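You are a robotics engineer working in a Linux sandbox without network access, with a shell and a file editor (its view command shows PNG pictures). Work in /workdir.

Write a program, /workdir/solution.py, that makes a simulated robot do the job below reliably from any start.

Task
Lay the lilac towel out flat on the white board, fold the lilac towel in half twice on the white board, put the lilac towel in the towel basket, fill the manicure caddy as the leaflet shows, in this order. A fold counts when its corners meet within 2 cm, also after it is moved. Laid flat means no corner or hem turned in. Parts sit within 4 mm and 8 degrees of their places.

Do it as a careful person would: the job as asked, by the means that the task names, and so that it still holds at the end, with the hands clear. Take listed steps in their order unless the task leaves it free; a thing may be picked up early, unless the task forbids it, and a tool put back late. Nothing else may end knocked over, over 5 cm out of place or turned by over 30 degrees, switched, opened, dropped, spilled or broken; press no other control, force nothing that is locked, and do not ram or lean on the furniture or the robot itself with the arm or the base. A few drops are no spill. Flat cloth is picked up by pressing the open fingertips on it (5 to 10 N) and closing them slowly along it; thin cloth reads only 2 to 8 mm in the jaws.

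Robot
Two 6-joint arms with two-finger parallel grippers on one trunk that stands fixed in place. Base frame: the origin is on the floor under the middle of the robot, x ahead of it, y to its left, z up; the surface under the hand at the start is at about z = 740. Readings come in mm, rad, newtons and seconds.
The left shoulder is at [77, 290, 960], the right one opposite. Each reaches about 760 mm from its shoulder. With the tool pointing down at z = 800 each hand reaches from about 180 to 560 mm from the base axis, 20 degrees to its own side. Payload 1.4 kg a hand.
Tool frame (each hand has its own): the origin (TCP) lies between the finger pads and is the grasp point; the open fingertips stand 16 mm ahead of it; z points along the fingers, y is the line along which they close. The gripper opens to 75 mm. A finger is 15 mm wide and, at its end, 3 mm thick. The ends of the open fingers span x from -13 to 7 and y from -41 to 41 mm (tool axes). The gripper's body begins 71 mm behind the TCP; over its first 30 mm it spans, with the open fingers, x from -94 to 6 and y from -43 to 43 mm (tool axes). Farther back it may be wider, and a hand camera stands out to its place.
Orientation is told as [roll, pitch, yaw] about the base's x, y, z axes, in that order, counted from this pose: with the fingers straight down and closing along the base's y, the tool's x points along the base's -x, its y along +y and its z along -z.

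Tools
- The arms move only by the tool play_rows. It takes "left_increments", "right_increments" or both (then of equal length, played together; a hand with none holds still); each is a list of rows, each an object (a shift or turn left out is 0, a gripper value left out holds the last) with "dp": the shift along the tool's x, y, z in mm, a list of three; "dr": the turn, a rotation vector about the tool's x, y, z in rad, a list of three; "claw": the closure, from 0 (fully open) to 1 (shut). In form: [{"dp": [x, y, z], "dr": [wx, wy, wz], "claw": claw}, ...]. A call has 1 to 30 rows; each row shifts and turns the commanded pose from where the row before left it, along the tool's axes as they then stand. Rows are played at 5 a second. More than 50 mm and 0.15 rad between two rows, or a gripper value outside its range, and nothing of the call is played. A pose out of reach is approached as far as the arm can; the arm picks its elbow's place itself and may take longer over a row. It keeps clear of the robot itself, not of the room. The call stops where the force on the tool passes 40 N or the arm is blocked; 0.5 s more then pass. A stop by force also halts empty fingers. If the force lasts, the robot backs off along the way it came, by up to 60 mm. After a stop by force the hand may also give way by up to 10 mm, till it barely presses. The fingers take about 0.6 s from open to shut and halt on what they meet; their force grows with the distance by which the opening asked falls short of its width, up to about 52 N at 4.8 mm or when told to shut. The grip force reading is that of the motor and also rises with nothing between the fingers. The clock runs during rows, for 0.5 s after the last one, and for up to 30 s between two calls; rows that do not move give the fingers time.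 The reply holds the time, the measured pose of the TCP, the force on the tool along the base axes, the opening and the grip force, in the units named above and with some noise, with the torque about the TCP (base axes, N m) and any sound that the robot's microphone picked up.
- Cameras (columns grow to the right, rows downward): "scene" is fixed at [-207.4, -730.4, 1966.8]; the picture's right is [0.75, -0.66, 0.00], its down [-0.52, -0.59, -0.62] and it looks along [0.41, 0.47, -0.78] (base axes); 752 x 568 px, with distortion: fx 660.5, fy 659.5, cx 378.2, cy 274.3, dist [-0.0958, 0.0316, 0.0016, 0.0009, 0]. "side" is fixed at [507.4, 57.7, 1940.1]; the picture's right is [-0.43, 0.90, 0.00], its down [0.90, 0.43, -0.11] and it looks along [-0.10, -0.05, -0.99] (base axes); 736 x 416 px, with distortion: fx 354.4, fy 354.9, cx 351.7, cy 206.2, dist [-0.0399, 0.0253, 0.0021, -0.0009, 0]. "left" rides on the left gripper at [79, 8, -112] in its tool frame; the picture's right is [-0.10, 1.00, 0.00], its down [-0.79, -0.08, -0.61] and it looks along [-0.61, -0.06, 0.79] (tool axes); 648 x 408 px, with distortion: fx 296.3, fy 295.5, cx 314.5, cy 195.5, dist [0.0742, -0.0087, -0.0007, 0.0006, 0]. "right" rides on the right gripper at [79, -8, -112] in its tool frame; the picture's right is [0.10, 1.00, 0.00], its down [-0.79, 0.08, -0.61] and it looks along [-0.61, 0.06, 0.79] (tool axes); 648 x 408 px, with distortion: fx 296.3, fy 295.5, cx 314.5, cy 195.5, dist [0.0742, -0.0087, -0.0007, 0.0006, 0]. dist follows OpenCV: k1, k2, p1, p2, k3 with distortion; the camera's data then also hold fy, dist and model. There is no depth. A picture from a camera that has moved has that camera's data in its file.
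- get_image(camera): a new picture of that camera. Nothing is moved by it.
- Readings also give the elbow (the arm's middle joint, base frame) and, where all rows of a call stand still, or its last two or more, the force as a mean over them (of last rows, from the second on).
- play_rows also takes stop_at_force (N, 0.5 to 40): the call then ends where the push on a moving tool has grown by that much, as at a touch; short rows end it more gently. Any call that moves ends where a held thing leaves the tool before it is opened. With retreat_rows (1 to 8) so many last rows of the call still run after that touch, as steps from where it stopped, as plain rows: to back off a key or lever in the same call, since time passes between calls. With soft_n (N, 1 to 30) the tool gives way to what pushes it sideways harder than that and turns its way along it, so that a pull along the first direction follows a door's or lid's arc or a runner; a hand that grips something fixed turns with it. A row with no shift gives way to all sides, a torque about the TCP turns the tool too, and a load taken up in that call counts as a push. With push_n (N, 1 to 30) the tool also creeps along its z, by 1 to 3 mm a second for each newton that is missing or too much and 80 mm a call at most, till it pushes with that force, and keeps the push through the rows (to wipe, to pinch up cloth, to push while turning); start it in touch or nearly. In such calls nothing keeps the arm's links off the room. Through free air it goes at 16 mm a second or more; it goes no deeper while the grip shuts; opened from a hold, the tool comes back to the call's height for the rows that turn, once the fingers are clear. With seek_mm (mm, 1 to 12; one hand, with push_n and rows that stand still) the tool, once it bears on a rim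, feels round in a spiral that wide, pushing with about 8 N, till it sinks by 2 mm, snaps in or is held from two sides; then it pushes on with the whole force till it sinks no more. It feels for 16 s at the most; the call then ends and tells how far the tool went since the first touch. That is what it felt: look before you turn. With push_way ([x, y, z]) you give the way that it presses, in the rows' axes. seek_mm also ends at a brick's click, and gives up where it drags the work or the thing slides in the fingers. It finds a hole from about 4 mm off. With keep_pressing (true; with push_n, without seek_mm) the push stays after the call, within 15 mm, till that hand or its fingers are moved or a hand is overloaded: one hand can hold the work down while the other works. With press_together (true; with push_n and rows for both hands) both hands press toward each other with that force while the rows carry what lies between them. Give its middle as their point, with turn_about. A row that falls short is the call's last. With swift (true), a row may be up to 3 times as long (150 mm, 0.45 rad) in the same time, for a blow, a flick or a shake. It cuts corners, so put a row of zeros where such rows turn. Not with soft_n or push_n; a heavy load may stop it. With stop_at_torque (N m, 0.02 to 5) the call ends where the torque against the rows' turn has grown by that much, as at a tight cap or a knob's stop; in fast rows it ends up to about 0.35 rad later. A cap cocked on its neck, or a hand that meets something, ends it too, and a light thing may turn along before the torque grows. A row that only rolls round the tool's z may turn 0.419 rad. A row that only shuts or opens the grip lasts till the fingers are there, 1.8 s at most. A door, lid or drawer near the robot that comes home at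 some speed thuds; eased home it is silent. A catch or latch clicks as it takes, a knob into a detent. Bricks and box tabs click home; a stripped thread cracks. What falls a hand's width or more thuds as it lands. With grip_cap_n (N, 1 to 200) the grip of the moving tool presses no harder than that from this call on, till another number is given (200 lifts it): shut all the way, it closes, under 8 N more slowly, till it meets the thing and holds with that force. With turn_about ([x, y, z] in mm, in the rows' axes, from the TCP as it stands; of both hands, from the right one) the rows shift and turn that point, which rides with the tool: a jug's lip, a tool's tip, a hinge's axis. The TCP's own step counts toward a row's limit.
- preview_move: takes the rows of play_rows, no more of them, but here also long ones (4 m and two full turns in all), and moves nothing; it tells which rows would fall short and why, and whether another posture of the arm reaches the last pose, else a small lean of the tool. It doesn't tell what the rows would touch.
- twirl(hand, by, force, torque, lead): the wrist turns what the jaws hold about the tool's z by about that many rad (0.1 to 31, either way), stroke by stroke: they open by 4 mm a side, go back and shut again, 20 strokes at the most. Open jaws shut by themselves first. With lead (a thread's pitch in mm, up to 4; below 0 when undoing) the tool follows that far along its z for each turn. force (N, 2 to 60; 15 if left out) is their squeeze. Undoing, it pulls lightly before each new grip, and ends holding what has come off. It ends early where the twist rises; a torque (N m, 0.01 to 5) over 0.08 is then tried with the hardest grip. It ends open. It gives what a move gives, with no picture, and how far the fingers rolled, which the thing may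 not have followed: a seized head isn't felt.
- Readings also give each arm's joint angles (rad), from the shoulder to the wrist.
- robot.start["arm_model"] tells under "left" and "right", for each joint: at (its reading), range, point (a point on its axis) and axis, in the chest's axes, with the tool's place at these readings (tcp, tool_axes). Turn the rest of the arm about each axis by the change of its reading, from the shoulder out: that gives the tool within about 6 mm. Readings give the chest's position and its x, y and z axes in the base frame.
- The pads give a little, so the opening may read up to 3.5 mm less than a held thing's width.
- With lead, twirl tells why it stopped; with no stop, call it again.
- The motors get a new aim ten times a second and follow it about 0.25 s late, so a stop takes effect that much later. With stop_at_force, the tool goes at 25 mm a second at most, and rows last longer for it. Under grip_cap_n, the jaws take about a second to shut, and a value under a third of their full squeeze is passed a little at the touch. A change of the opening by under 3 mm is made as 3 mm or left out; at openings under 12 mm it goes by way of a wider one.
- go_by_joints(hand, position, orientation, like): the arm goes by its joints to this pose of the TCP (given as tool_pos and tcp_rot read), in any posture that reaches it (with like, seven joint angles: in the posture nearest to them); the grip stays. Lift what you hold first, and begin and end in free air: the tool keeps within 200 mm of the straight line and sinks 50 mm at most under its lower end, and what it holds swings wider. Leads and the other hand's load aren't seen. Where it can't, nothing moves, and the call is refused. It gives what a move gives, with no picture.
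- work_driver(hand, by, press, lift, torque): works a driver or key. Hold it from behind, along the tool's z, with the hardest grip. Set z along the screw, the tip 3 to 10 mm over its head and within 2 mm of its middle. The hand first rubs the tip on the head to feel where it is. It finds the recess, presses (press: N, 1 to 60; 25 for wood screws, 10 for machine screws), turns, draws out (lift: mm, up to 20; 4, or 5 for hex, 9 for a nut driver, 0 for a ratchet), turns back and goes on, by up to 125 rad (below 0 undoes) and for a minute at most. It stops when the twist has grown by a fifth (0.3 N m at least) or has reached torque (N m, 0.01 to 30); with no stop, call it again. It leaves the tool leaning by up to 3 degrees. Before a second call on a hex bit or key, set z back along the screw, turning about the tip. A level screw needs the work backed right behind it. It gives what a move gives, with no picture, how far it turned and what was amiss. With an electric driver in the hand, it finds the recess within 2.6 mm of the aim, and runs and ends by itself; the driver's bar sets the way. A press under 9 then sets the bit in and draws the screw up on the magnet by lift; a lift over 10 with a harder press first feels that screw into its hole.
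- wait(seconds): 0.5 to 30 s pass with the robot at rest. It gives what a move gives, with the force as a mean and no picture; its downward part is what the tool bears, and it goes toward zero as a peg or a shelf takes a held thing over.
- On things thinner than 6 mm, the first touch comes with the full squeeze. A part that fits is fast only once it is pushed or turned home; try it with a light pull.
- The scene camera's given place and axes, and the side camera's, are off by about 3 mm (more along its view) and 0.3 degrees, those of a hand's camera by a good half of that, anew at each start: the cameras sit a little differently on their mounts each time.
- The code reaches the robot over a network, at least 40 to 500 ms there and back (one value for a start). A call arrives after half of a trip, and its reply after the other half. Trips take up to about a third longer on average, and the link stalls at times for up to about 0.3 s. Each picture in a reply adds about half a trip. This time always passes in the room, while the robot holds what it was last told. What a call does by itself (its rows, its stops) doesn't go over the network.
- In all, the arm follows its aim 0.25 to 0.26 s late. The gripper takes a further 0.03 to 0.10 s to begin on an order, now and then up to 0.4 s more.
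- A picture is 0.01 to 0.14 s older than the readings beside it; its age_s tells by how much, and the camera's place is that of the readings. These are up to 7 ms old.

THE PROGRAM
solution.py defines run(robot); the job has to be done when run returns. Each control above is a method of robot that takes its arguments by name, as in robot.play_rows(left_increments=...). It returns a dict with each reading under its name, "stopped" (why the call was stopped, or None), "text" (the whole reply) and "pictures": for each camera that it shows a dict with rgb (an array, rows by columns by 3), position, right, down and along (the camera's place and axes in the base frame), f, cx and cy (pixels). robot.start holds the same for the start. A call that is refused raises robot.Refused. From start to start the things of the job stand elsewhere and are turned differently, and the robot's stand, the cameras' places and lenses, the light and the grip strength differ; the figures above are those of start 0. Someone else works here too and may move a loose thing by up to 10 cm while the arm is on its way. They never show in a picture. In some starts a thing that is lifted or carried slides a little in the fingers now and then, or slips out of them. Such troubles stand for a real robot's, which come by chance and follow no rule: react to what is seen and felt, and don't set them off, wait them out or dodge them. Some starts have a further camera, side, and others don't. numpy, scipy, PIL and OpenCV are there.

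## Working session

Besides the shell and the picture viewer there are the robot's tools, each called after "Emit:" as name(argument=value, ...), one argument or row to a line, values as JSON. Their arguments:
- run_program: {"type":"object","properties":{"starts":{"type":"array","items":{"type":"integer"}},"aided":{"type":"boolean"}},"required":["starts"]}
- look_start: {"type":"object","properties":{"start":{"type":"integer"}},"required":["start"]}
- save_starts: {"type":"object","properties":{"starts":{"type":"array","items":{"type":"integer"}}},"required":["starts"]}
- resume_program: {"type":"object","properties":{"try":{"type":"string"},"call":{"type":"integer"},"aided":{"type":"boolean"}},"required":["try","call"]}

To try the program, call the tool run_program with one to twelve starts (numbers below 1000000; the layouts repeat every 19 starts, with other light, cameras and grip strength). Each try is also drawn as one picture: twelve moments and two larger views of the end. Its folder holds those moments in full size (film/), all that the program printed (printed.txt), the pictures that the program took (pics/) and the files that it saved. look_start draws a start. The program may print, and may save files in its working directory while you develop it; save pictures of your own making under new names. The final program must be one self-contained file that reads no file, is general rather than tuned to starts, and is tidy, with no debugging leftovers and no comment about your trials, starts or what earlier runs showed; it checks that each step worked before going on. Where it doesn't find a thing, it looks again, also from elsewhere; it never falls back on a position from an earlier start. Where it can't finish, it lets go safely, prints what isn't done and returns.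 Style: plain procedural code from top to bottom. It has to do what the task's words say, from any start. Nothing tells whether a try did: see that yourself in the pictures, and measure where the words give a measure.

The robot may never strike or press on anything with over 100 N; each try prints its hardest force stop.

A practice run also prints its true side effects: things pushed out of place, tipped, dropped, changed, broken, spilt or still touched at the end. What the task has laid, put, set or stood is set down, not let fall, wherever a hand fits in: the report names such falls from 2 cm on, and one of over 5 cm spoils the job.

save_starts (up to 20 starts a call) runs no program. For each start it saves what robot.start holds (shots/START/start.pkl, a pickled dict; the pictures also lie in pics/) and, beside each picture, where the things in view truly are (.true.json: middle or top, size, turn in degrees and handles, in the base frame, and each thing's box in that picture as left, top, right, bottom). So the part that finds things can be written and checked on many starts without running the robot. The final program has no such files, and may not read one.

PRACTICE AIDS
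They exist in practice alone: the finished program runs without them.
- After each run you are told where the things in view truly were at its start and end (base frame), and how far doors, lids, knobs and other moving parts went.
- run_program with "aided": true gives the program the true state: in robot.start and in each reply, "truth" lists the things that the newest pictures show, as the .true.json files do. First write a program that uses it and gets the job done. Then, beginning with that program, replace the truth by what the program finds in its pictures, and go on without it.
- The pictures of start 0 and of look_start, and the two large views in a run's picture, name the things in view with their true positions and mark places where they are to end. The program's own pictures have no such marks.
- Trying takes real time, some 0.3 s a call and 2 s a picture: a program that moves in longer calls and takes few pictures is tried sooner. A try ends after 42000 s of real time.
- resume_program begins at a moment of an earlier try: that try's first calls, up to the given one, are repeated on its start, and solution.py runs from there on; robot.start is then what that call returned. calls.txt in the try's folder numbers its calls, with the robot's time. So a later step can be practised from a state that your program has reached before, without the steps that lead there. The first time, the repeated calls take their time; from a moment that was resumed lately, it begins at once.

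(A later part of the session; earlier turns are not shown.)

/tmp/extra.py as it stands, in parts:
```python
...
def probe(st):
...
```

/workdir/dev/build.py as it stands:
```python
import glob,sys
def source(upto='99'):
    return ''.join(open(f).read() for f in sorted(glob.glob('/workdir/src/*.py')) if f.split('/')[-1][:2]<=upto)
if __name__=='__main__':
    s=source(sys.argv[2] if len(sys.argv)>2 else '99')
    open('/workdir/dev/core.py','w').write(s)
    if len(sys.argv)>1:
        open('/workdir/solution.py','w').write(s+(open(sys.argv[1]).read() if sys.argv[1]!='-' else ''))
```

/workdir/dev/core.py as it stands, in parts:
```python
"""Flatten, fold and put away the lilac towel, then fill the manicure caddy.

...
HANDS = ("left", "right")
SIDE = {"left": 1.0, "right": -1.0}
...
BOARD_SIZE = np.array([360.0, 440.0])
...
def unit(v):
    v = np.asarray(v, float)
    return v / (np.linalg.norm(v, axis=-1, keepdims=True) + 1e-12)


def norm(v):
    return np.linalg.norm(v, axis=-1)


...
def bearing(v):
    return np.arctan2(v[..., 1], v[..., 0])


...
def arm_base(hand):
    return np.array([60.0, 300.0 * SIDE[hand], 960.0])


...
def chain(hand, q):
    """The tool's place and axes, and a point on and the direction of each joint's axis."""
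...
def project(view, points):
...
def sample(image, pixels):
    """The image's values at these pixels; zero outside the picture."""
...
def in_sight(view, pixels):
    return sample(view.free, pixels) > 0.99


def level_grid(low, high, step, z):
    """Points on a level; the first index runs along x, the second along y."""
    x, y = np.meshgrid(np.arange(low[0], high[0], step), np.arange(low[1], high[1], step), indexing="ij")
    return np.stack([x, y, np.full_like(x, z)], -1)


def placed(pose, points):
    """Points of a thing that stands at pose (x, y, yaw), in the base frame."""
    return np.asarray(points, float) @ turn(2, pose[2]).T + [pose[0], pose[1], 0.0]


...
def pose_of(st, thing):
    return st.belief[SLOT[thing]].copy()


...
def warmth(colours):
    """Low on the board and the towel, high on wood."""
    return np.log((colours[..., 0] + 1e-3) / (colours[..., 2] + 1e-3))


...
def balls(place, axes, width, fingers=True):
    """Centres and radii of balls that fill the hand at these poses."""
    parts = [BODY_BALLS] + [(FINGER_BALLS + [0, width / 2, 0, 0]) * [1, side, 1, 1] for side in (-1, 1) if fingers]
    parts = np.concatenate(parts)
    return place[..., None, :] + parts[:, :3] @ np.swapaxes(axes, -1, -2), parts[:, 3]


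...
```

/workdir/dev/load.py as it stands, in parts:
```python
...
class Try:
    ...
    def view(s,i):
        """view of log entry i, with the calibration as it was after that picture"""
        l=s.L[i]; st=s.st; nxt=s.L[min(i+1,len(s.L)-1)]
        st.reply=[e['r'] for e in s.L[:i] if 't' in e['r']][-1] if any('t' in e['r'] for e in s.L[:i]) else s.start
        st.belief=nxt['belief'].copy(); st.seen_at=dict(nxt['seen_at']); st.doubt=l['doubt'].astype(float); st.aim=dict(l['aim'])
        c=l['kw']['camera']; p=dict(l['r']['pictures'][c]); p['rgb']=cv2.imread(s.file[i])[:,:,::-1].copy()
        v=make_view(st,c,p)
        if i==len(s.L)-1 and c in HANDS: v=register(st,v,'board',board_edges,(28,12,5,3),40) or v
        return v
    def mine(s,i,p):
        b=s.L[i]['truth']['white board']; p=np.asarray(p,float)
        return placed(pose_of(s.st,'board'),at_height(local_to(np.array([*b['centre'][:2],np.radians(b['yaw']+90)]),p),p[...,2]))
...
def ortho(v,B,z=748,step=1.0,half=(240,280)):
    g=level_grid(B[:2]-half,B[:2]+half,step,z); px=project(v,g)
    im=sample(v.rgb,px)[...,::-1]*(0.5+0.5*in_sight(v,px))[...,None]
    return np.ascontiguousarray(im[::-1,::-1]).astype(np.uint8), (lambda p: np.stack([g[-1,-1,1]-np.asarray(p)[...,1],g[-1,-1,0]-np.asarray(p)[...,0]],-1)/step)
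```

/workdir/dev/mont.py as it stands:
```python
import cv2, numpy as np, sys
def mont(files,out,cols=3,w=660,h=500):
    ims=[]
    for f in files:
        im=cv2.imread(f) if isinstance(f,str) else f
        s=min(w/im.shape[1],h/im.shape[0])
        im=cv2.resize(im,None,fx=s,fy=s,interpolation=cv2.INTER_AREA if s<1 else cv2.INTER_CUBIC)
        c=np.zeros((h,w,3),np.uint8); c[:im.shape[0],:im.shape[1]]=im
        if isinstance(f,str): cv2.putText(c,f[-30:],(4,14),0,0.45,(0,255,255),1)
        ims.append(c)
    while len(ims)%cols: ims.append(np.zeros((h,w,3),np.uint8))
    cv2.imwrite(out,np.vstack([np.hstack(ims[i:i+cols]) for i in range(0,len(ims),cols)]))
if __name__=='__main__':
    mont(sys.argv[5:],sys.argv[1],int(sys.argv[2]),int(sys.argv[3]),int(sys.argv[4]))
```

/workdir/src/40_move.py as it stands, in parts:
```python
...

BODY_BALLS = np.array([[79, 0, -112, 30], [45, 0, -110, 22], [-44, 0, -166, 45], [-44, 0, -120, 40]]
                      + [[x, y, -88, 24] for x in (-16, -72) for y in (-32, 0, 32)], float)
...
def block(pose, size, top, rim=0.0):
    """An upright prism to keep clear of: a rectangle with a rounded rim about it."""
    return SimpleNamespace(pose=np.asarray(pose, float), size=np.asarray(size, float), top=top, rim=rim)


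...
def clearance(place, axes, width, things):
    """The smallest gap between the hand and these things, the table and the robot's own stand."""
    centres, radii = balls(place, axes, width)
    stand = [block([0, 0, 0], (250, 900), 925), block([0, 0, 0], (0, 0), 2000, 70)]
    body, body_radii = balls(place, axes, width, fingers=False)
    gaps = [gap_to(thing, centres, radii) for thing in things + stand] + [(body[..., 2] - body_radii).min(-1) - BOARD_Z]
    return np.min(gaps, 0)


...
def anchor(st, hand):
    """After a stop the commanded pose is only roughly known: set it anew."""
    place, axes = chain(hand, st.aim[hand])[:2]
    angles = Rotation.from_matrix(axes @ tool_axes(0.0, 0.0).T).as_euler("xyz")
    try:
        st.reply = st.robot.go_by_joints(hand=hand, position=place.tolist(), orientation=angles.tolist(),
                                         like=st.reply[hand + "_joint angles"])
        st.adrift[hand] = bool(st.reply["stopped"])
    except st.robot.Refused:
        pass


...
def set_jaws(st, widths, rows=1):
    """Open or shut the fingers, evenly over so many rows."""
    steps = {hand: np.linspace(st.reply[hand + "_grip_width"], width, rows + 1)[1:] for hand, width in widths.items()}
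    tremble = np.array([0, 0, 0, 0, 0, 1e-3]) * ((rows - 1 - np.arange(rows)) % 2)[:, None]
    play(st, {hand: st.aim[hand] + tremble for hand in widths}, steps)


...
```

```bash
cd /workdir; for d in runs/009* runs/010*; do cat $d/res.txt | cut -c1-150; done; python3 - <<'E'
import pickle,collections,re
o=pickle.load(open('/workdir/runs/009_start14/probe.pkl','rb'))
c=collections.Counter(re.sub(r'[\d.]+','N',t)[:200] for h,q,t in o)
for k,v in c.most_common(6): print(v,k)
E
```

```text
resumed from /workdir/runs/008_start14 50 207.9 207.9
  spread 22.4 [[-1.0, 9.0], [5.0, -6.0], [-7.0, 9.0], [3.0, -12.0]]
begin #0 t=208 [[110, 180, 18], [116, 166, 10], [104, 180, 3], [115, 160, 20]] {'top_z': 786.0, 'lies_open': 0.26}
[587.  114.5] [  -5.7 -184. ] [-130.     2.2]
 pressed #5 t=217 [[110, 180, 18], [116, 166, 10], [104, 180, 3], [115, 159, 20]] r[48, 6, 4] w49.8 {'top_z': 787.0, 'lies_open': 0.26}
 pinched #6 t=220 [[107, 171, 18], [115, 158, 10], [102, 172, 3], [112, 149, 19]] r[39, 19, 10] w8.7 {'top_z': 788.0, 'lies_open': 0.23}
 hang #7 t=225 [[120, 137, 68], [124, 118, 61], [121, 96, 49], [120, 132, 96]] r[36, 112, 214] w8.1 {'top_z': 989.0, 'lies_open': 0.11}
  spread 41.0 [[-0.0, 17.0], [2.0, -4.0], [-2.0, -24.0], [-0.0, 12.0]]
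 laid #11 t=235 [[105, -60, 14], [95, -67, 9], [86, -66, 3], [85, -65, 21]] r[-53, -18, 26] w7.8 {'top_z': 798.0, 'lies_open': 0.23}
  spread 20.6 [[13.0, 4.0], [2.0, -3.0], [-7.0, -1.0], [-7.0, 0.0]]
 opened #12 t=236 [[106, -61, 14], [96, -67, 9], [86, -66, 3], [86, -66, 20]] r[-58, -20, 22] w44.9 {'top_z': 792.0, 'lies_open': 0.26}
 clear #14 t=239 [[106, -61, 14], [96, -67, 9], [86, -66, 3], [86, -66, 20]] r[-60, -22, 100] w44.9 {'top_z': 784.0, 'lies_open': 0.27}
  spread 21.4 [[13.0, 3.0], [2.0, -3.0], [-8.0, -0.0], [-8.0, -0.0]]
MOVED #19 t=249 [[106, -61, 14], [96, -67, 9], [86, -66, 3], [86, -66, 20]] {'top_z': 784.0, 'lies_open': 0.27}
[ 568.7 -125.3] [-187.2  -19.3] [-25.8 127.2]
resumed from /workdir/runs/008_start14 50 207.9 207.9
  spread 22.4 [[-1.0, 9.0], [5.0, -6.0], [-7.0, 9.0], [3.0, -12.0]]
begin #0 t=208 [[110, 180, 18], [116, 166, 10], [104, 180, 3], [115, 160, 20]] {'top_z': 786.0, 'lies_open': 0.26}
[587.  114.5] [  -5.7 -184. ] [-130.     2.2]
 pressed #6 t=222 [[108, 179, 15], [117, 165, 9], [104, 179, 3], [113, 160, 20]] r[44, 137, 15] w57.3 {'top_z': 786.0, 'lies_open': 0.26}
 pinched #7 t=224 [[111, 179, 13], [119, 164, 9], [107, 178, 3], [107, 172, 20]] r[40, 140, 1] w3.6 {'top_z': 788.0, 'lies_open': 0.24}
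 hang #8 t=230 [[-47, 115, 103], [116, 163, 13], [104, 178, 3], [79, 92, 182]] r[41, 45, 199] w3.6 {'top_z': 967.0, 'lies_open': 0.22}
  spread 169.8 [[-111.0, -16.0], [54.0, 23.0], [43.0, 38.0], [14.0, -46.0]]
 laid #13 t=243 [[-89, -273, 3], [105, -154, 11], [89, -143, 3], [-42, -247, 3]] r[-48, -224, 28] w3.5 {'top_z': 802.0, 'lies_open': 0.26}
  spread 227.7 [[-109.0, -62.0], [92.0, 45.0], [77.0, 56.0], [-60.0, -39.0]]
 opened #14 t=245 [[-89, -273, 3], [104, -152, 11], [88, -141, 3], [-44, -246, 3]] r[-44, -229, 30] w44.6 {'top_z': 801.0, 'lies_open': 0.27}
 clear #16 t=248 [[-89, -274, 3], [104, -153, 11], [88, -142, 3], [-44, -248, 3]] r[-47, -233, 109] w45.0 {'top_z': 801.0, 'lies_open': 0.26}
  spread 227.7 [[-108.0, -63.0], [92.0, 46.0], [77.0, 57.0], [-61.0, -40.0]]
MOVED #21 t=256 [[-89, -274, 3], [104, -153, 11], [88, -142, 3], [-44, -248, 3]] {'top_z': 801.0, 'lies_open': 0.26}
431 every row is in reach
21 left hand would fall short: row N (row N: the arm would meet the robot's body; short by N mm and N rad; no clear posture reaches the last pose from here; it does with the tool turned by [-N, N, -N] ra
18 right hand would fall short: row N (row N: the arm would meet the robot's body; short by N mm and N rad; no clear posture reaches the last pose from here; it does with the tool turned by [-N, N, -N] r
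11 right hand would fall short: row N (row N: the arm would meet the robot's body; short by N mm and N rad; no clear posture reaches the last pose from here; it does with the tool turned by [-N, N, N] ra
5 left hand would fall short: row N (row N: the arm would meet the robot's body; short by N mm and N rad; no clear posture reaches the last pose from here; it does with the tool turned by [-N, N, N] rad
4 left hand would fall short: row N (row N: the arm would meet the robot's body; short by N mm and N rad; no clear posture reaches the last pose from here; it does with the tool turned by [N, N, N] rad 
```

```bash
cd /workdir; python3 - <<'E'
import pickle,numpy as np
L=pickle.load(open('runs/010_start14/log.pkl','rb'))
for l in L[5:16]:
    print(l['n'],l['call'],l['r'].get('t'),l['r'].get('right_tool_pos'),l['truth']['towel basket']['centre'],l['truth']['white board']['centre'])
E
cd runs/010_start14/pics; ls | grep png | tr '\n' ' '; python3 ../../../dev/mont.py ../../../v/m1.png 3 648 408 $(ls *.png | grep -v "^000" | tail -9)
```

```text
6 play_rows 222.0 [515.1, 90.5, 779.1] [450.0, -435.0, 762.0] [475.0, -59.0, 742.0]
7 play_rows 224.3 [512.3, 92.6, 766.8] [450.0, -435.0, 762.0] [475.0, -59.0, 742.0]
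8 play_rows 229.5 [508.8, -3.8, 964.7] [450.0, -435.0, 762.0] [475.0, -59.0, 742.0]
9 get_image None None [450.0, -435.0, 762.0] [475.0, -59.0, 742.0]
10 get_image None None [450.0, -435.0, 762.0] [475.0, -59.0, 742.0]
11 play_rows 234.8 [522.0, -447.0, 961.5] [450.0, -435.0, 762.0] [475.0, -59.0, 742.0]
12 play_rows 241.5 [409.2, -312.2, 804.7] [448.0, -407.0, 762.0] [475.0, -59.0, 742.0]
13 play_rows 243.3 [405.0, -277.2, 795.2] [442.0, -380.0, 762.0] [476.0, -50.0, 742.0]
14 play_rows 244.8 [408.0, -282.6, 797.1] [439.0, -368.0, 762.0] [476.0, -38.0, 742.0]
15 get_image None None [439.0, -368.0, 762.0] [476.0, -37.0, 742.0]
16 play_rows 247.8 [405.6, -285.6, 876.5] [439.0, -368.0, 762.0] [476.0, -37.0, 742.0]
136_right.png 145_scene.png 146_right.png 152_right.png 154_right.png 157_right.png 161_left.png 163_left.png 165_left.png 168_left.png 
```

View /workdir/v/m1.png

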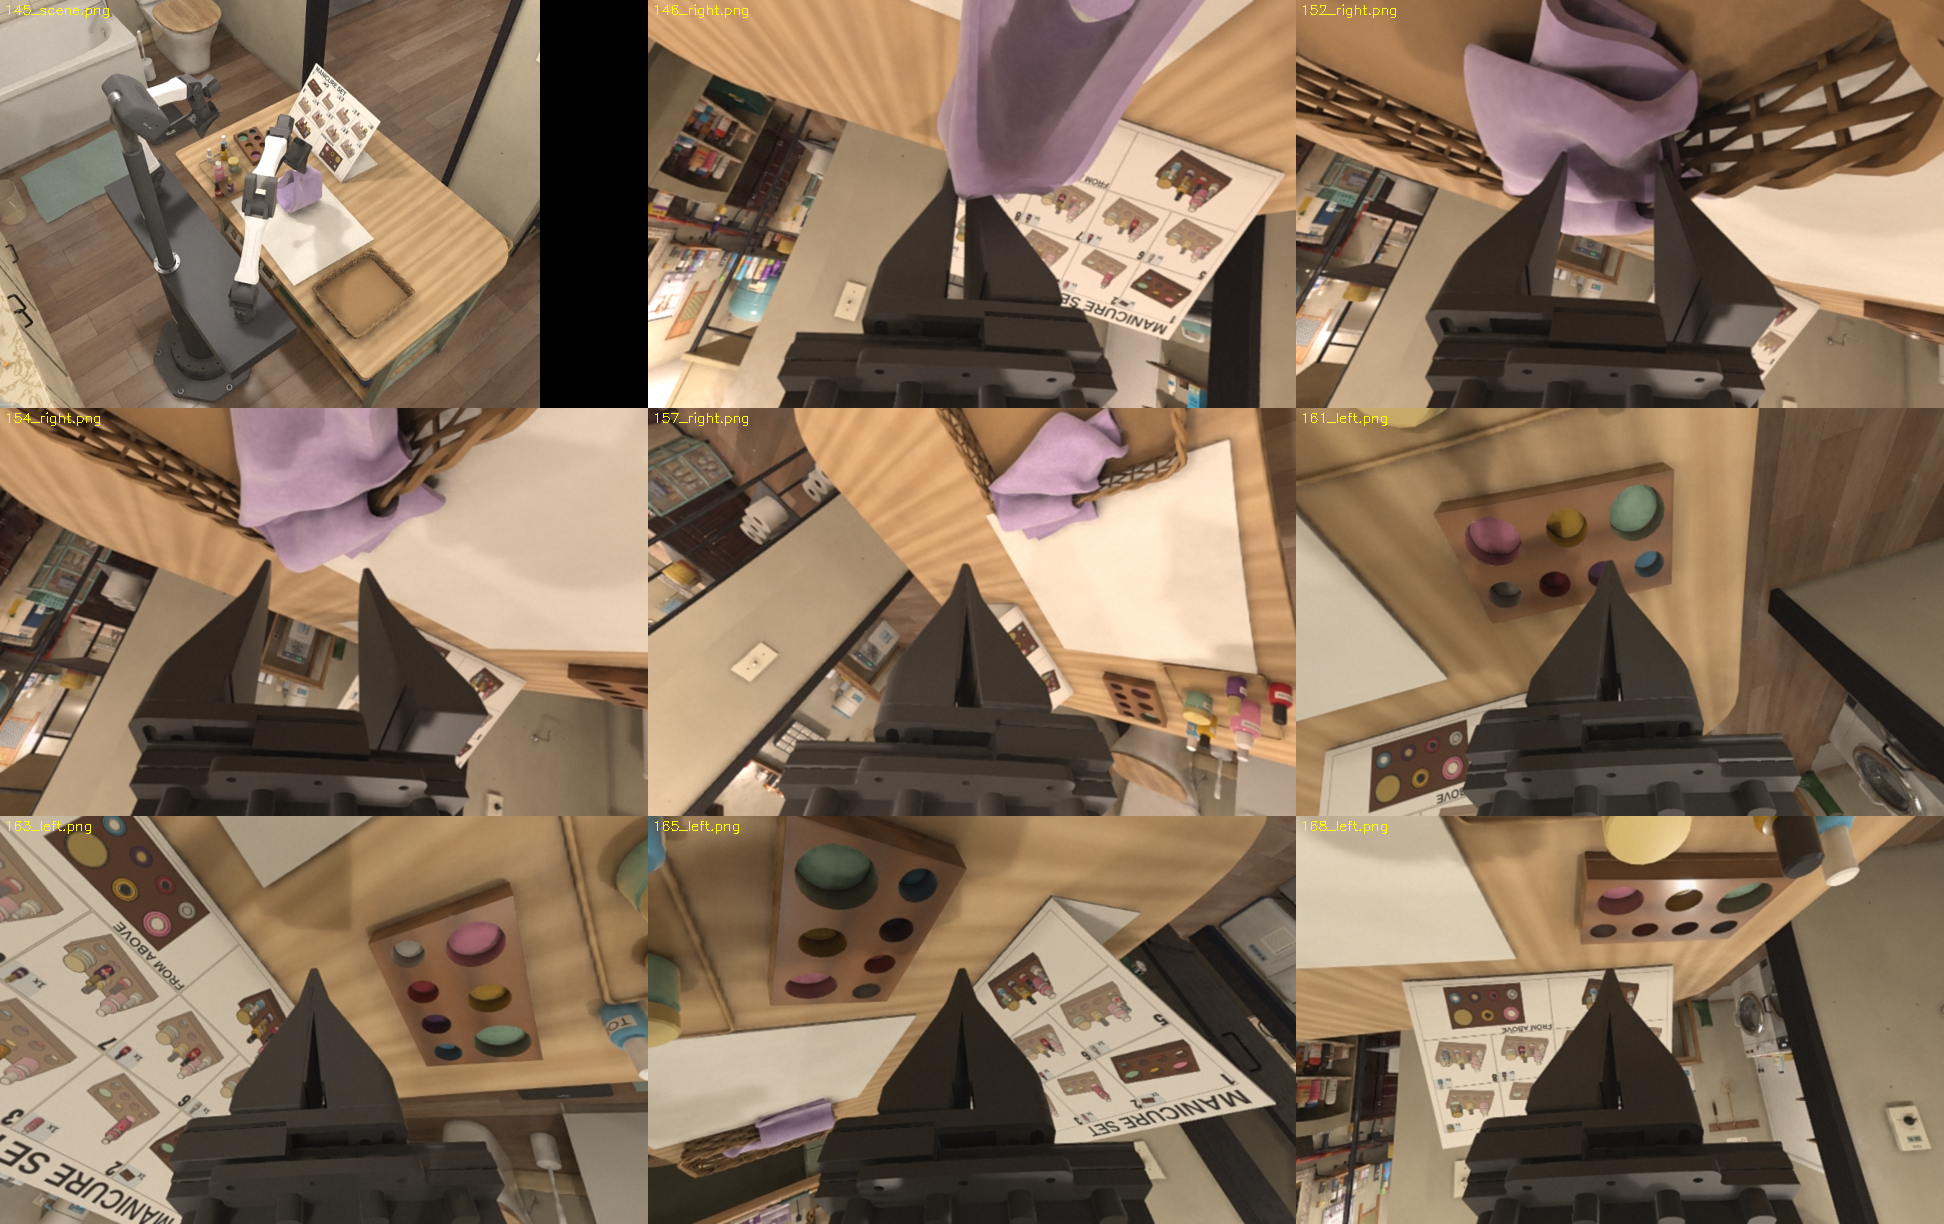

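```bash
cd /workdir; cat > dev/t15.py <<'E'
from load import *
o=pickle.load(open('/workdir/runs/009_start14/probe.pkl','rb'))
X=[];Y=[];B=[]
for h,q,t in o:
    p,R=chain(h,q)[:2]; c,r=balls(p,R,40.); J=chain(h,q)[2]
    m=np.array([1,SIDE[h],1])
    X.append(np.r_[c*m,J[2:5]*m]); Y.append('body' in t and 'no clear' in t or ('body' in t)); B.append((h,q,t))
X=np.array(X);Y=np.array(Y); r=np.r_[r,40,40,40]
print(Y.sum())
from scipy.optimize import differential_evolution
def gaps(v):
    front,top,bottom,rc,cx,rcam=v; rr=r.copy(); rr[0]=rcam
    d=np.stack([X[...,0]-front,np.maximum(X[...,2]-top,bottom-X[...,2])],-1)
    shelf=(norm(np.maximum(d,0))+np.minimum(d.max(-1),0)-rr).min(1)
    col=(np.hypot(X[...,0]-cx,X[...,1])-rc-rr).min(1)
    return np.minimum(shelf,col),shelf,col
def loss(v):
    g=gaps(v)[0]; return np.log1p(np.exp(np.clip(np.where(Y,g,-g)/2,-30,30))).sum()
res=differential_evolution(loss,[(100,200),(880,980),(700,900),(30,160),(-50,50),(15,50)],seed=0,maxiter=120,tol=1e-4)
print(res.x,res.fun); g,s,c=gaps(res.x)
for i in np.where((g<0)!=Y)[0]: print(Y[i],'%.0f %.0f'%(s[i],c[i]),X[i,0].round(),X[i,2].round(),np.degrees(B[i][1]).round(),B[i][2][55:100])
E
python3 dev/t15.py | head -40
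```

```text
69
[159.5 880.  742.4  69.4 -28.9  15. ] 228.23480877543957
True 12 141 [187.  64. 832.] [261.  92. 941.] [-46.  20. 133.  14. -28. -64.]  meet the robot's body; short by 11.0 mm and 
False -12 89 [143.  25. 885.] [231. 110. 939.] [-48.  15. 142.  11.   0. -87.] 
False -17 109 [140.  95. 878.] [233.   6. 918.] [-60.  37. 113.  40.  -8. -20.] 
True 3 162 [177. 154. 839.] [249.  90. 932.] [-48.  20. 138.   1.  -5.  -7.]  meet the robot's body; short by 14.0 mm and 
False -8 195 [166. 200. 869.] [252. 267. 948.] [-10.   2. 155.  11.  -6. -45.] 
False -20 192 [154. 207. 870.] [265. 205. 946.] [-25.  10. 146.  18. -13. -28.] 
False -4 93 [142.  45. 891.] [266.  20. 938.] [-54.  34. 111.  42.  -2. -45.] 
False -1 78 [207.   3. 902.] [ 218. -128.  927.] [-70.  57.  70.  65.  -4.  15.] 
False -2 132 [196. 217. 849.] [202. 111. 931.] [-53.  14. 148.   1.  -1.  28.] 
False -8 163 [140. 283. 893.] [ 178.  214. 1001.] [-36. -29. 162.  18.  11.  21.] 
True 4 150 [178. 122. 846.] [254.  53. 933.] [-52.  25. 129.   9.  -3.  -9.]  meet the robot's body; short by 9.0 mm and 0
True 10 133 [184. -43. 840.] [253.   9. 943.] [-56.  30. 116.  26. -26. -86.]  meet the robot's body; short by 20.0 mm and 
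False -2 88 [222.  36. 952.] [196. -87. 999.] [-71.  37.  89.  55.  -4.  30.] 
True 5 126 [179. -35. 838.] [244.  21. 942.] [ -57.   33.  112.   51.  -24. -109.]  meet the robot's body; short by 27.0 mm and 
False -23 84 [140.  -2. 872.] [251. -10. 947.] [-58.  33. 109.  35. -11. -57.] 
True 13 172 [188. 137. 835.] [277. 166. 932.] [-32.  17. 143.   8. -18. -49.]  meet the robot's body; short by 8.0 mm and 0
True 1 190 [176. 205. 819.] [251. 173. 926.] [-34.  13. 154. -17.   5.  -5.]  meet the robot's body; short by 17.0 mm and 
False -5 104 [157.  28. 890.] [271.  80. 940.] [-46.  25. 126.  28.   2. -70.] 
True 15 164 [189. 119. 826.] [260. 135. 938.] [-39.  15. 144.  -1. -26. -47.]  meet the robot's body; short by 4.0 mm and 0
False -24 209 [150. 340. 869.] [245. 287. 948.] [  4.   1. 157.  12.  -6. -25.] 
True 0 161 [175. 138. 824.] [258. 123. 928.] [ 42.  18. 144.  -8.  10.  26.] d meet the robot's body; short by 22.0 mm and
True 43 189 [ 82. 268. 972.] [ 156.  240. 1081.] [ 32. -48. 150.  49.   9.  11.] d meet the robot's body; short by 49.0 mm and
True 1 186 [176. 208. 833.] [237. 157. 941.] [ 39.   8. 154. -12.  -2.  -2.] d meet the robot's body; short by 15.0 mm and
False -11 240 [160. 264. 884.] [288. 292. 915.] [  2.  21. 142.  28.   2.  16.] 
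False -3 112 [143.  96. 892.] [ 208.  140. 1001.] [ 47.  -3. 143.  34.  30.  78.] 
False -1 114 [173.  48. 879.] [255. -50. 922.] [61. 44. 97. 43. -5.  9.] 
False -11 107 [163.  13. 881.] [247. -71. 943.] [63. 42. 95. 37. -6. 15.] 
False -10 108 [155. -55. 885.] [258.  29. 908.] [ 54.  34. 122.  14. -14.  91.] 
False -2 206 [173. 224. 879.] [293. 181. 921.] [ 27.  23. 136.  26.  -3.   6.] 
True 13 230 [187. 241. 854.] [284. 292. 932.] [  2.  12. 150.   4.  -1.  26.] d meet the robot's body; short by 4.0 mm and 
False -19 202 [154. 257. 876.] [260. 213. 947.] [ 23.   8. 149.  15.   4.   3.] 
True 10 189 [185. 209. 827.] [249. 168. 938.] [ 35.  10. 154. -14.  13.   8.] d meet the robot's body; short by 4.0 mm and 
False -15 181 [159. 187. 879.] [243. 284. 921.] [  5.  10. 156.  14.  -6.  53.] 
True 8 114 [182. -89. 826.] [245. -47. 937.] [ 62.  38. 105.  25.  32.  83.] d meet the robot's body; short by 24.0 mm and
True 1 121 [289.  80. 812.] [253.  15. 923.] [ 56.  33. 118.  22. -32. -67.] d meet the robot's body; short by 12.0 mm and
False -0 176 [174. 164. 875.] [288. 150. 944.] [ 33.  17. 137.  15.  -7.  22.] 
False -12 110 [199. 186. 848.] [191.  80. 931.] [ 59.  17. 144.   2.   1. -29.] 
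False -7 124 [167.  71. 877.] [284. 117. 924.] [ 39.  26. 129.  27.  -2.  61.] 
```

```bash
cd /workdir; cat > dev/t15.py <<'E'
from load import *
o=pickle.load(open('/workdir/runs/009_start14/probe.pkl','rb'))
P=[];RR=[];Y=[];B=[]
for h,q,t in o:
    p,R=chain(h,q)[:2]; P.append(p);RR.append(R); Y.append('body' in t); B.append((h,q,t))
P=np.array(P);RR=np.array(RR);Y=np.array(Y)
from scipy.optimize import differential_evolution
def gaps(v):
    front,top,bottom,cx,cz,rcam,rc=v; c,r=balls(P,RR,40.); c[:,0]=P+RR@np.array([cx,0,cz]); r=r.copy(); r[0]=rcam
    d=np.stack([c[...,0]-front,np.maximum(c[...,2]-top,bottom-c[...,2])],-1)
    s=(norm(np.maximum(d,0))+np.minimum(d.max(-1),0)-r); col=(np.hypot(c[...,0],c[...,1])-rc-r).min(1)
    return np.minimum(s.min(1),col),s.argmin(1),c
def loss(v):
    g=gaps(v)[0]; return np.minimum(np.log1p(np.exp(np.clip(np.where(Y,g,-g)/2,-30,30))),4).sum()
res=differential_evolution(loss,[(100,230),(760,980),(600,900),(40,130),(-160,-50),(5,60),(20,120)],seed=0,maxiter=150,tol=1e-4)
print(res.x,res.fun); g,s,c=gaps(res.x)
for i in np.where((g<0)!=Y)[0][:25]: print(Y[i],'%.0f %d'%(g[i],s[i]),c[i,0].round(),P[i].round(),np.degrees(B[i][1]).round(),B[i][2][75:100])
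E
python3 dev/t15.py | head -40
```

```text
[ 153.6  873.9  799.1   98.7 -133.4   10.2   20.6] 38.24029598955569
True 1 7 [302. 259. 854.] [229. 142. 761.] [-40.  13. 147.  16.  19.  83.] dy; short by 11.0 mm and 
False -4 1 [124.  15. 906.] [219.  57. 776.] [-48.  15. 142.  11.   0. -87.] 
True 3 7 [224.  96. 990.] [222.  38. 834.] [-68.  35.  98.  59. -11.  31.] dy; short by 6.0 mm and 0
False -9 1 [124. 103. 901.] [205.  69. 760.] [-60.  37. 113.  40.  -8. -20.] 
False -1 0 [163. 269. 868.] [253. 165. 776.] [-39.   6. 153.   0.  -2.  16.] 
True 2 0 [148. 229. 886.] [211. 140. 761.] [-43.  18. 140.  17.   6.   4.] dy; short by 4.0 mm and 0
False -2 1 [116.  -3. 889.] [238.   4. 776.] [-58.  33. 109.  35. -11. -57.] 
False -0 0 [ 164. -131.  850.] [267. -24. 776.] [ 51.  21. 134.  -3.  -2.  10.] 
True 52 15 [  56. -276.  980.] [ 202. -232.  916.] [ 32. -48. 150.  49.   9.  11.] ody; short by 49.0 mm and
True 1 0 [ 165. -234.  871.] [ 284. -269.  761.] [  2.  12. 150.   4.  -1.  26.] ody; short by 4.0 mm and 
True 7 9 [ 307. -103.  819.] [209.  19. 761.] [ 56.  33. 118.  22. -32. -67.] ody; short by 12.0 mm and
False -6 6 [ 195. -210.  863.] [217. -81. 761.] [ 59.  17. 144.   2.   1. -29.] 
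True 48 15 [  60. -362.  978.] [ 198. -295.  916.] [-13. -50. 150.  56. -21. -33.] ody; short by 71.0 mm and
```

```bash
cd /workdir; python3 - <<'E'
s=open('src/40_move.py').read()
s=s.replace("[[79, 0, -112, 30],","[[85, 0, -119, 31],")
s=s.replace("""    stand = [block([0, 0, 0], (250, 900), 925), block([0, 0, 0], (0, 0), 2000, 70)]
""","""    stand = [block([0, 0, 0], (304, 900), 876), block([0, 0, 0], (0, 0), 2000, 70)]
    stand += [block([*arm_base(hand)[:2], 0], (0, 0), 1040, 70) for hand in HANDS]
""")
open('src/40_move.py','w').write(s)
E
cat > src/50_outline.py <<'E'
# ---------------------------------------------------------------- seeing the towel

TOWEL_LONG, TOWEL_SHORT = 366.0, 274.0
CLOTH_Z = 748.0
CELL = 2.0


def lilac(colours):
    """About zero on white, grey and wood, high on the towel."""
    return np.log((colours[..., 0] + 1) * (colours[..., 2] + 1) / (colours[..., 1] + 1) ** 2)


def towel_map(st, view, z=CLOTH_Z, middle=None):
    """The towel as this view shows it on a level about the board: its mask, what is in sight, and its shading."""
    board = pose_of(st, "board")
    middle = board[:2] if middle is None else middle
    grid = level_grid(middle - (320, 380), middle + (320, 380), CELL, z)
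    pixels = project(view, grid)
    colours = sample(view.soft, pixels)
    seen = in_sight(view, pixels) & (unit(view.place - grid)[..., 2] > 0.35)
    score = cv2.GaussianBlur(lilac(colours), (0, 0), 0.7)
    near = seen & (np.abs(grid[..., :2] - middle) < BOARD_SIZE / 2 + 40).all(-1) & (warmth(colours) < 0.47)
    mask = np.zeros(seen.shape, bool)
    if (score[near] > 0.2).sum() > 200:
        cloth = np.median(score[near & (score > 0.16)])
        labels, count = ndimage.label(ndimage.binary_opening(seen & (score > cloth - 0.17) & (warmth(colours) < 0.45), iterations=1))
        sizes = ndimage.sum(near, labels, np.arange(1, count + 1))
        mask = ndimage.binary_fill_holes(np.isin(labels, 1 + np.flatnonzero(sizes > 0.2 * sizes.max())))
    return SimpleNamespace(grid=grid[..., :2], mask=mask, seen=seen, shade=np.log(colours.sum(-1) + 1), view=view,
                           area=mask.sum() * CELL ** 2)


def read_map(towel, layer, points):
    return sample(layer, ((np.asarray(points)[..., :2] - towel.grid[0, 0]) / CELL)[..., ::-1])


def outline(towel):
    """Points 2 mm apart round the towel, counterclockwise, and which of them are true edge, not the end of sight."""
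    fine = cv2.resize(cv2.GaussianBlur(towel.mask.astype(np.float32), (0, 0), 0.6), None, fx=2, fy=2) > 0.4
    contours = cv2.findContours(fine.astype(np.uint8), cv2.RETR_EXTERNAL, cv2.CHAIN_APPROX_NONE)[0]
    if not contours:
        return np.zeros((0, 2)), np.zeros(0, bool)
    points = towel.grid[0, 0] + (max(contours, key=len)[:, 0, ::-1] - 0.5) * CELL / 2
    points = ndimage.gaussian_filter1d(points, 1.5, axis=0, mode="wrap")
    if cv2.contourArea(points.astype(np.float32), True) < 0:
        points = points[::-1]
    run = np.r_[0, np.cumsum(norm(np.diff(points, axis=0)))]
    points = np.stack([np.interp(np.arange(0, run[-1], 2.0), run, column) for column in points.T], -1)
    return points, read_map(towel, ndimage.binary_erosion(towel.seen, iterations=2), points) > 0.9


def fit_line(points):
    middle = points.mean(0)
    way = np.linalg.svd(points - middle, full_matrices=False)[2][0]
    return middle, way * np.sign(way @ (points[-1] - points[0]))


def cross(a, b):
    return a[..., 0] * b[..., 1] - a[..., 1] * b[..., 0]


def towel_corners(towel):
    """The outline's corners: place, the ways and straight lengths of the two sides, and how like a hem's corner each is."""
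    points, real = outline(towel)
    if len(points) < 80:
        return []
    ahead, behind = np.roll(points, -13, 0) - points, np.roll(points, 13, 0) - points
    angle = (bearing(behind) - bearing(ahead)) % (2 * np.pi)
    corners = []
    for index in np.flatnonzero((angle == ndimage.minimum_filter1d(angle, 19, mode="wrap")) & (angle < 2.35) & real):
        lines, lengths = [], []
        for sense in (1, -1):
            chosen = (index + sense * np.arange(4, min(200, len(points) // 2))) % len(points)
            side, count = points[chosen], 12
            while count < len(side) and real[chosen[count]]:
                middle, way = fit_line(side[:count + 1])
                if np.abs(cross(side[:count + 1] - middle, way)).max() > 2.2 + 0.022 * count:
                    break
                count += 3
            lines.append((fit_line(side[:min(count, 28)]), fit_line(side[:count])[1]))
            lengths.append(2.0 * count + 6 if real[chosen[:9]].all() else 0.0)
        ((a, a_way), a_far), ((b, b_way), b_far) = lines
        place = a + a_way * cross(b - a, b_way) / (cross(a_way, b_way) + 1e-9)
        blunt = norm(points - place).min()
        if blunt > 14:
            place = points[index]
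        opening = (bearing(b_way) - bearing(a_way)) % (2 * np.pi)
        inside = place + np.arange(7, 46, 2.0)[:, None, None] * a_way + np.arange(7, 46, 2.0)[None, :, None] * b_way
        rough = np.percentile(norm(np.stack(np.gradient(read_map(towel, towel.shade, inside), 2.0), -1)), 95)
        flaws = ((opening - np.pi / 2) / 0.2) ** 2 + (max(blunt - 3, 0) / 4) ** 2 + (max(rough - 0.004, 0) / 0.008) ** 2
        flaws += sum((max(75 - length, 0) / 35) ** 2 for length in lengths)
        corners.append(SimpleNamespace(place=place, sides=np.array([a_far, b_far]), lengths=np.array(lengths), opening=opening,
                                       inward=unit(a_way + b_way), like=1 / (1 + flaws), rough=rough, blunt=blunt))
    return corners
E
python3 dev/build.py; cat > dev/t16.py <<'E'
from load import *
data=[]; ims=[]
for d in sorted(glob.glob('/workdir/runs/00[456]_start*')):
    try: T=Try(d)
    except Exception as e: continue
    for i in T.shots:
        l=T.L[i]; c=l['kw']['camera']
        if c not in HANDS or l['doubt'] is None: continue
        prev=[e['r'] for e in T.L[:i] if 't' in e['r']]
        if not prev or prev[-1][c+'_grip_width']>0.5 or l['r']['pictures'][c]['position'][2]<1000: continue
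        try: v=T.view(i)
        except Exception as e: continue
        tw=towel_map(T.st,v); C=T.corners(i); cs=towel_corners(tw)
        for k in cs:
            dd=norm(C[:,:2]-k.place); data.append((d[-11:],i,dd.min(),C[dd.argmin(),2],k.like,np.degrees(k.opening),k.blunt,k.rough,*k.lengths))
        if c=='right' and '006' in d:
            im,to=ortho(v,pose_of(T.st,'board'),step=1.6); P,real=outline(tw)
            cv2.polylines(im,[np.int32(to(P))],True,(0,0,0),1)
            for p in C: cv2.circle(im,tuple(np.int32(to(p))),3,(0,200,0),1)
            for k in cs: cv2.putText(im,'%d'%(k.like*100),tuple(np.int32(to(k.place-k.inward*14))-[8,-4]),0,0.45,(0,0,255),1)
            ims.append(im)
pickle.dump(data,open('/tmp/cd.pkl','wb'))
D=np.array([r[2:] for r in data]); t=D[:,0]<14
print(len(D),t.sum())
for lo,hi in ((0,.1),(.1,.2),(.2,.3),(.3,.5),(.5,.7),(.7,.85),(.85,1.01)):
    s=(D[:,2]>=lo)&(D[:,2]<hi); print(lo,hi,(s&t).sum(),(s&~t).sum(),np.median(D[s&t,0]).round(1))
np.set_printoptions(precision=3)
print(np.percentile(D[t][:,3:],[10,50,90],axis=0)); print(np.percentile(D[~t][:,3:],[10,50,90],axis=0))
mont(ims[:2]+ims[1::2][:22],'/workdir/v/m1.png',6,330,283)
E
time python3 dev/t16.py
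```

```text
707 253
0 0.1 124 313 6.1
0.1 0.2 9 86 3.5
0.2 0.3 11 28 2.0
0.3 0.5 15 22 3.6
0.5 0.7 32 2 3.0
0.7 0.85 23 2 2.4
0.85 1.01 39 1 2.9
[[ 75.517   0.955   0.005  30.     42.   ]
 [ 90.253   3.647   0.018  78.     96.   ]
 [117.821   7.713   0.06  282.    280.8  ]]
[[ 48.421   1.223   0.007  30.     36.   ]
 [ 91.391   5.594   0.027  66.     60.   ]
 [121.961  14.142   0.086 150.    114.   ]]
real	0m8.581s
user	0m7.938s
sys	0m0.899s
```

View /workdir/v/m1.png

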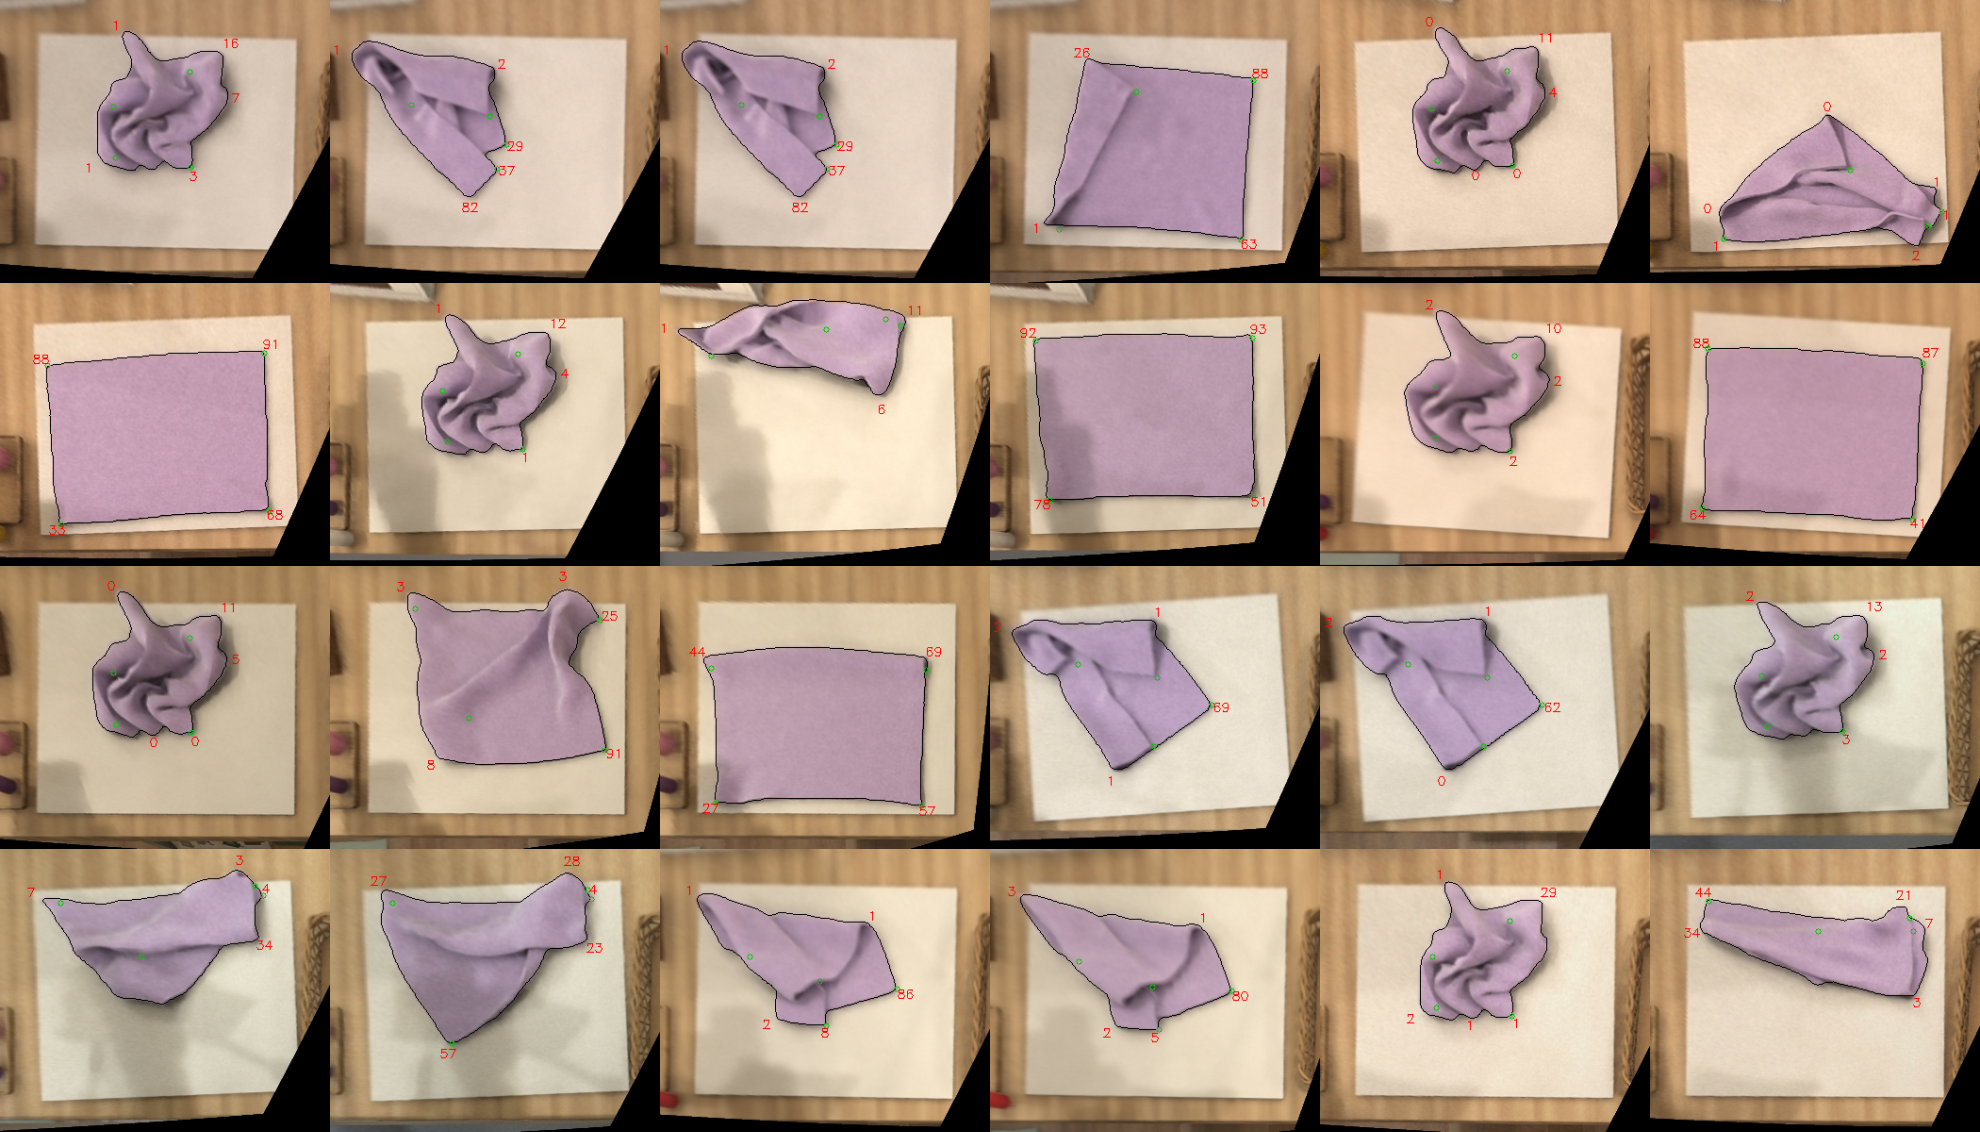

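```bash
cd /workdir; cat > dev/t17.py <<'E'
from load import *
T=Try('/workdir/runs/010_start14'); ims=[]
for i in T.shots[-4:-1]:
    v=T.view(i); c=T.L[i]['truth']['manicure caddy']; m=T.mine(i,c['centre']); pose=np.array([m[0],m[1],np.radians(c['yaw'])]); print(c,pose,v.place)
    for z in (766,748):
        g=level_grid((-110,-75),(110,75),0.35,z); im=sample(v.rgb,project(v,placed(pose,g)))[...,::-1]
        im=np.ascontiguousarray(np.clip(im*1.6,0,255).transpose(1,0,2)[::-1]).astype(np.uint8)
        for x in range(-100,101,20): cv2.line(im,(int((x+110)/.35),0),(int((x+110)/.35),8),(0,0,0)); cv2.putText(im,str(x),(int((x+110)/.35)-10,20),0,0.35,(0,0,0))
        for y in range(-60,61,20): cv2.line(im,(0,int((75-y)/.35)),(8,int((75-y)/.35)),(0,0,0)); cv2.putText(im,str(y),(10,int((75-y)/.35)+4),0,0.35,(0,0,0))
        ims.append(im)
mont(ims[::2]+ims[1::2],'v/m1.png',3,629,429)
E
python3 dev/t17.py; cat runs/003_start0/pics/*.true.json 2>/dev/null | head -c 300; python3 -c "
import json;d=json.load(open('/workdir/shots/0/pics/000_side.true.json'));print([k for k in d])"
```

```text
{'name': 'manicure caddy', 'centre': [555.0, 358.0, 753.0], 'size': [184.0, 112.0, 26.0], 'yaw': 83.0, 'tilt': 0, 'foot_top_z': [740.0, 766.0]} [542.  337.3   1.4] [ 415.1  377.7 1002.6]
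{'name': 'manicure caddy', 'centre': [555.0, 358.0, 753.0], 'size': [184.0, 112.0, 26.0], 'yaw': 83.0, 'tilt': 0, 'foot_top_z': [740.0, 766.0]} [542.  337.3   1.4] [ 474.5  156.2 1014.2]
{'name': 'manicure caddy', 'centre': [555.0, 358.0, 753.0], 'size': [184.0, 112.0, 26.0], 'yaw': 83.0, 'tilt': 0, 'foot_top_z': [740.0, 766.0]} [542.  337.3   1.4] [483.2 567.6 936.3]
['time_s', 'things']
```

View /workdir/v/m1.png

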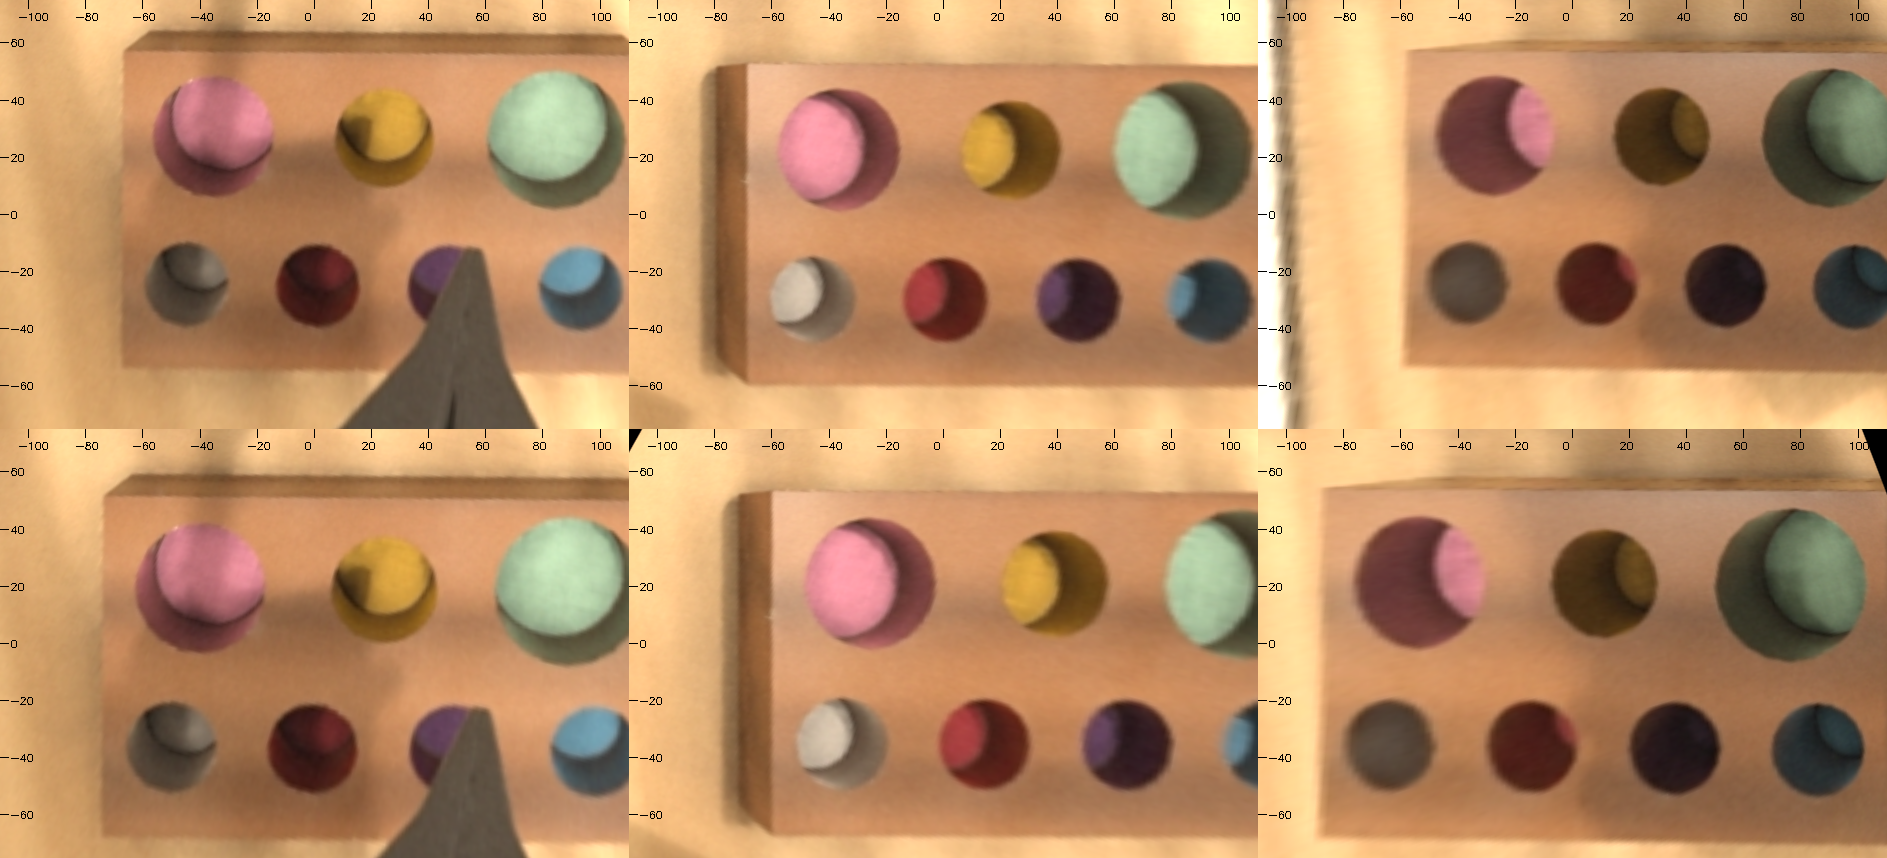

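```bash
cd /workdir; ls runs/003_start0/pics/*.png | tr '\n' ' ' | sed 's/runs.003_start0.pics.//g'; cd runs/003_start0/pics; python3 ../../../dev/mont.py ../../../v/m1.png 2 972 612 $(ls 00[6-9]_left.png 01[0-4]_left.png 2>/dev/null | head -4)
```

```text
000_left.png 000_right.png 000_scene.png 000_side.png 002_scene.png 003_side.png 004_left.png 005_right.png 010_left.png 011_right.png 012_scene.png 014_left.png 
```

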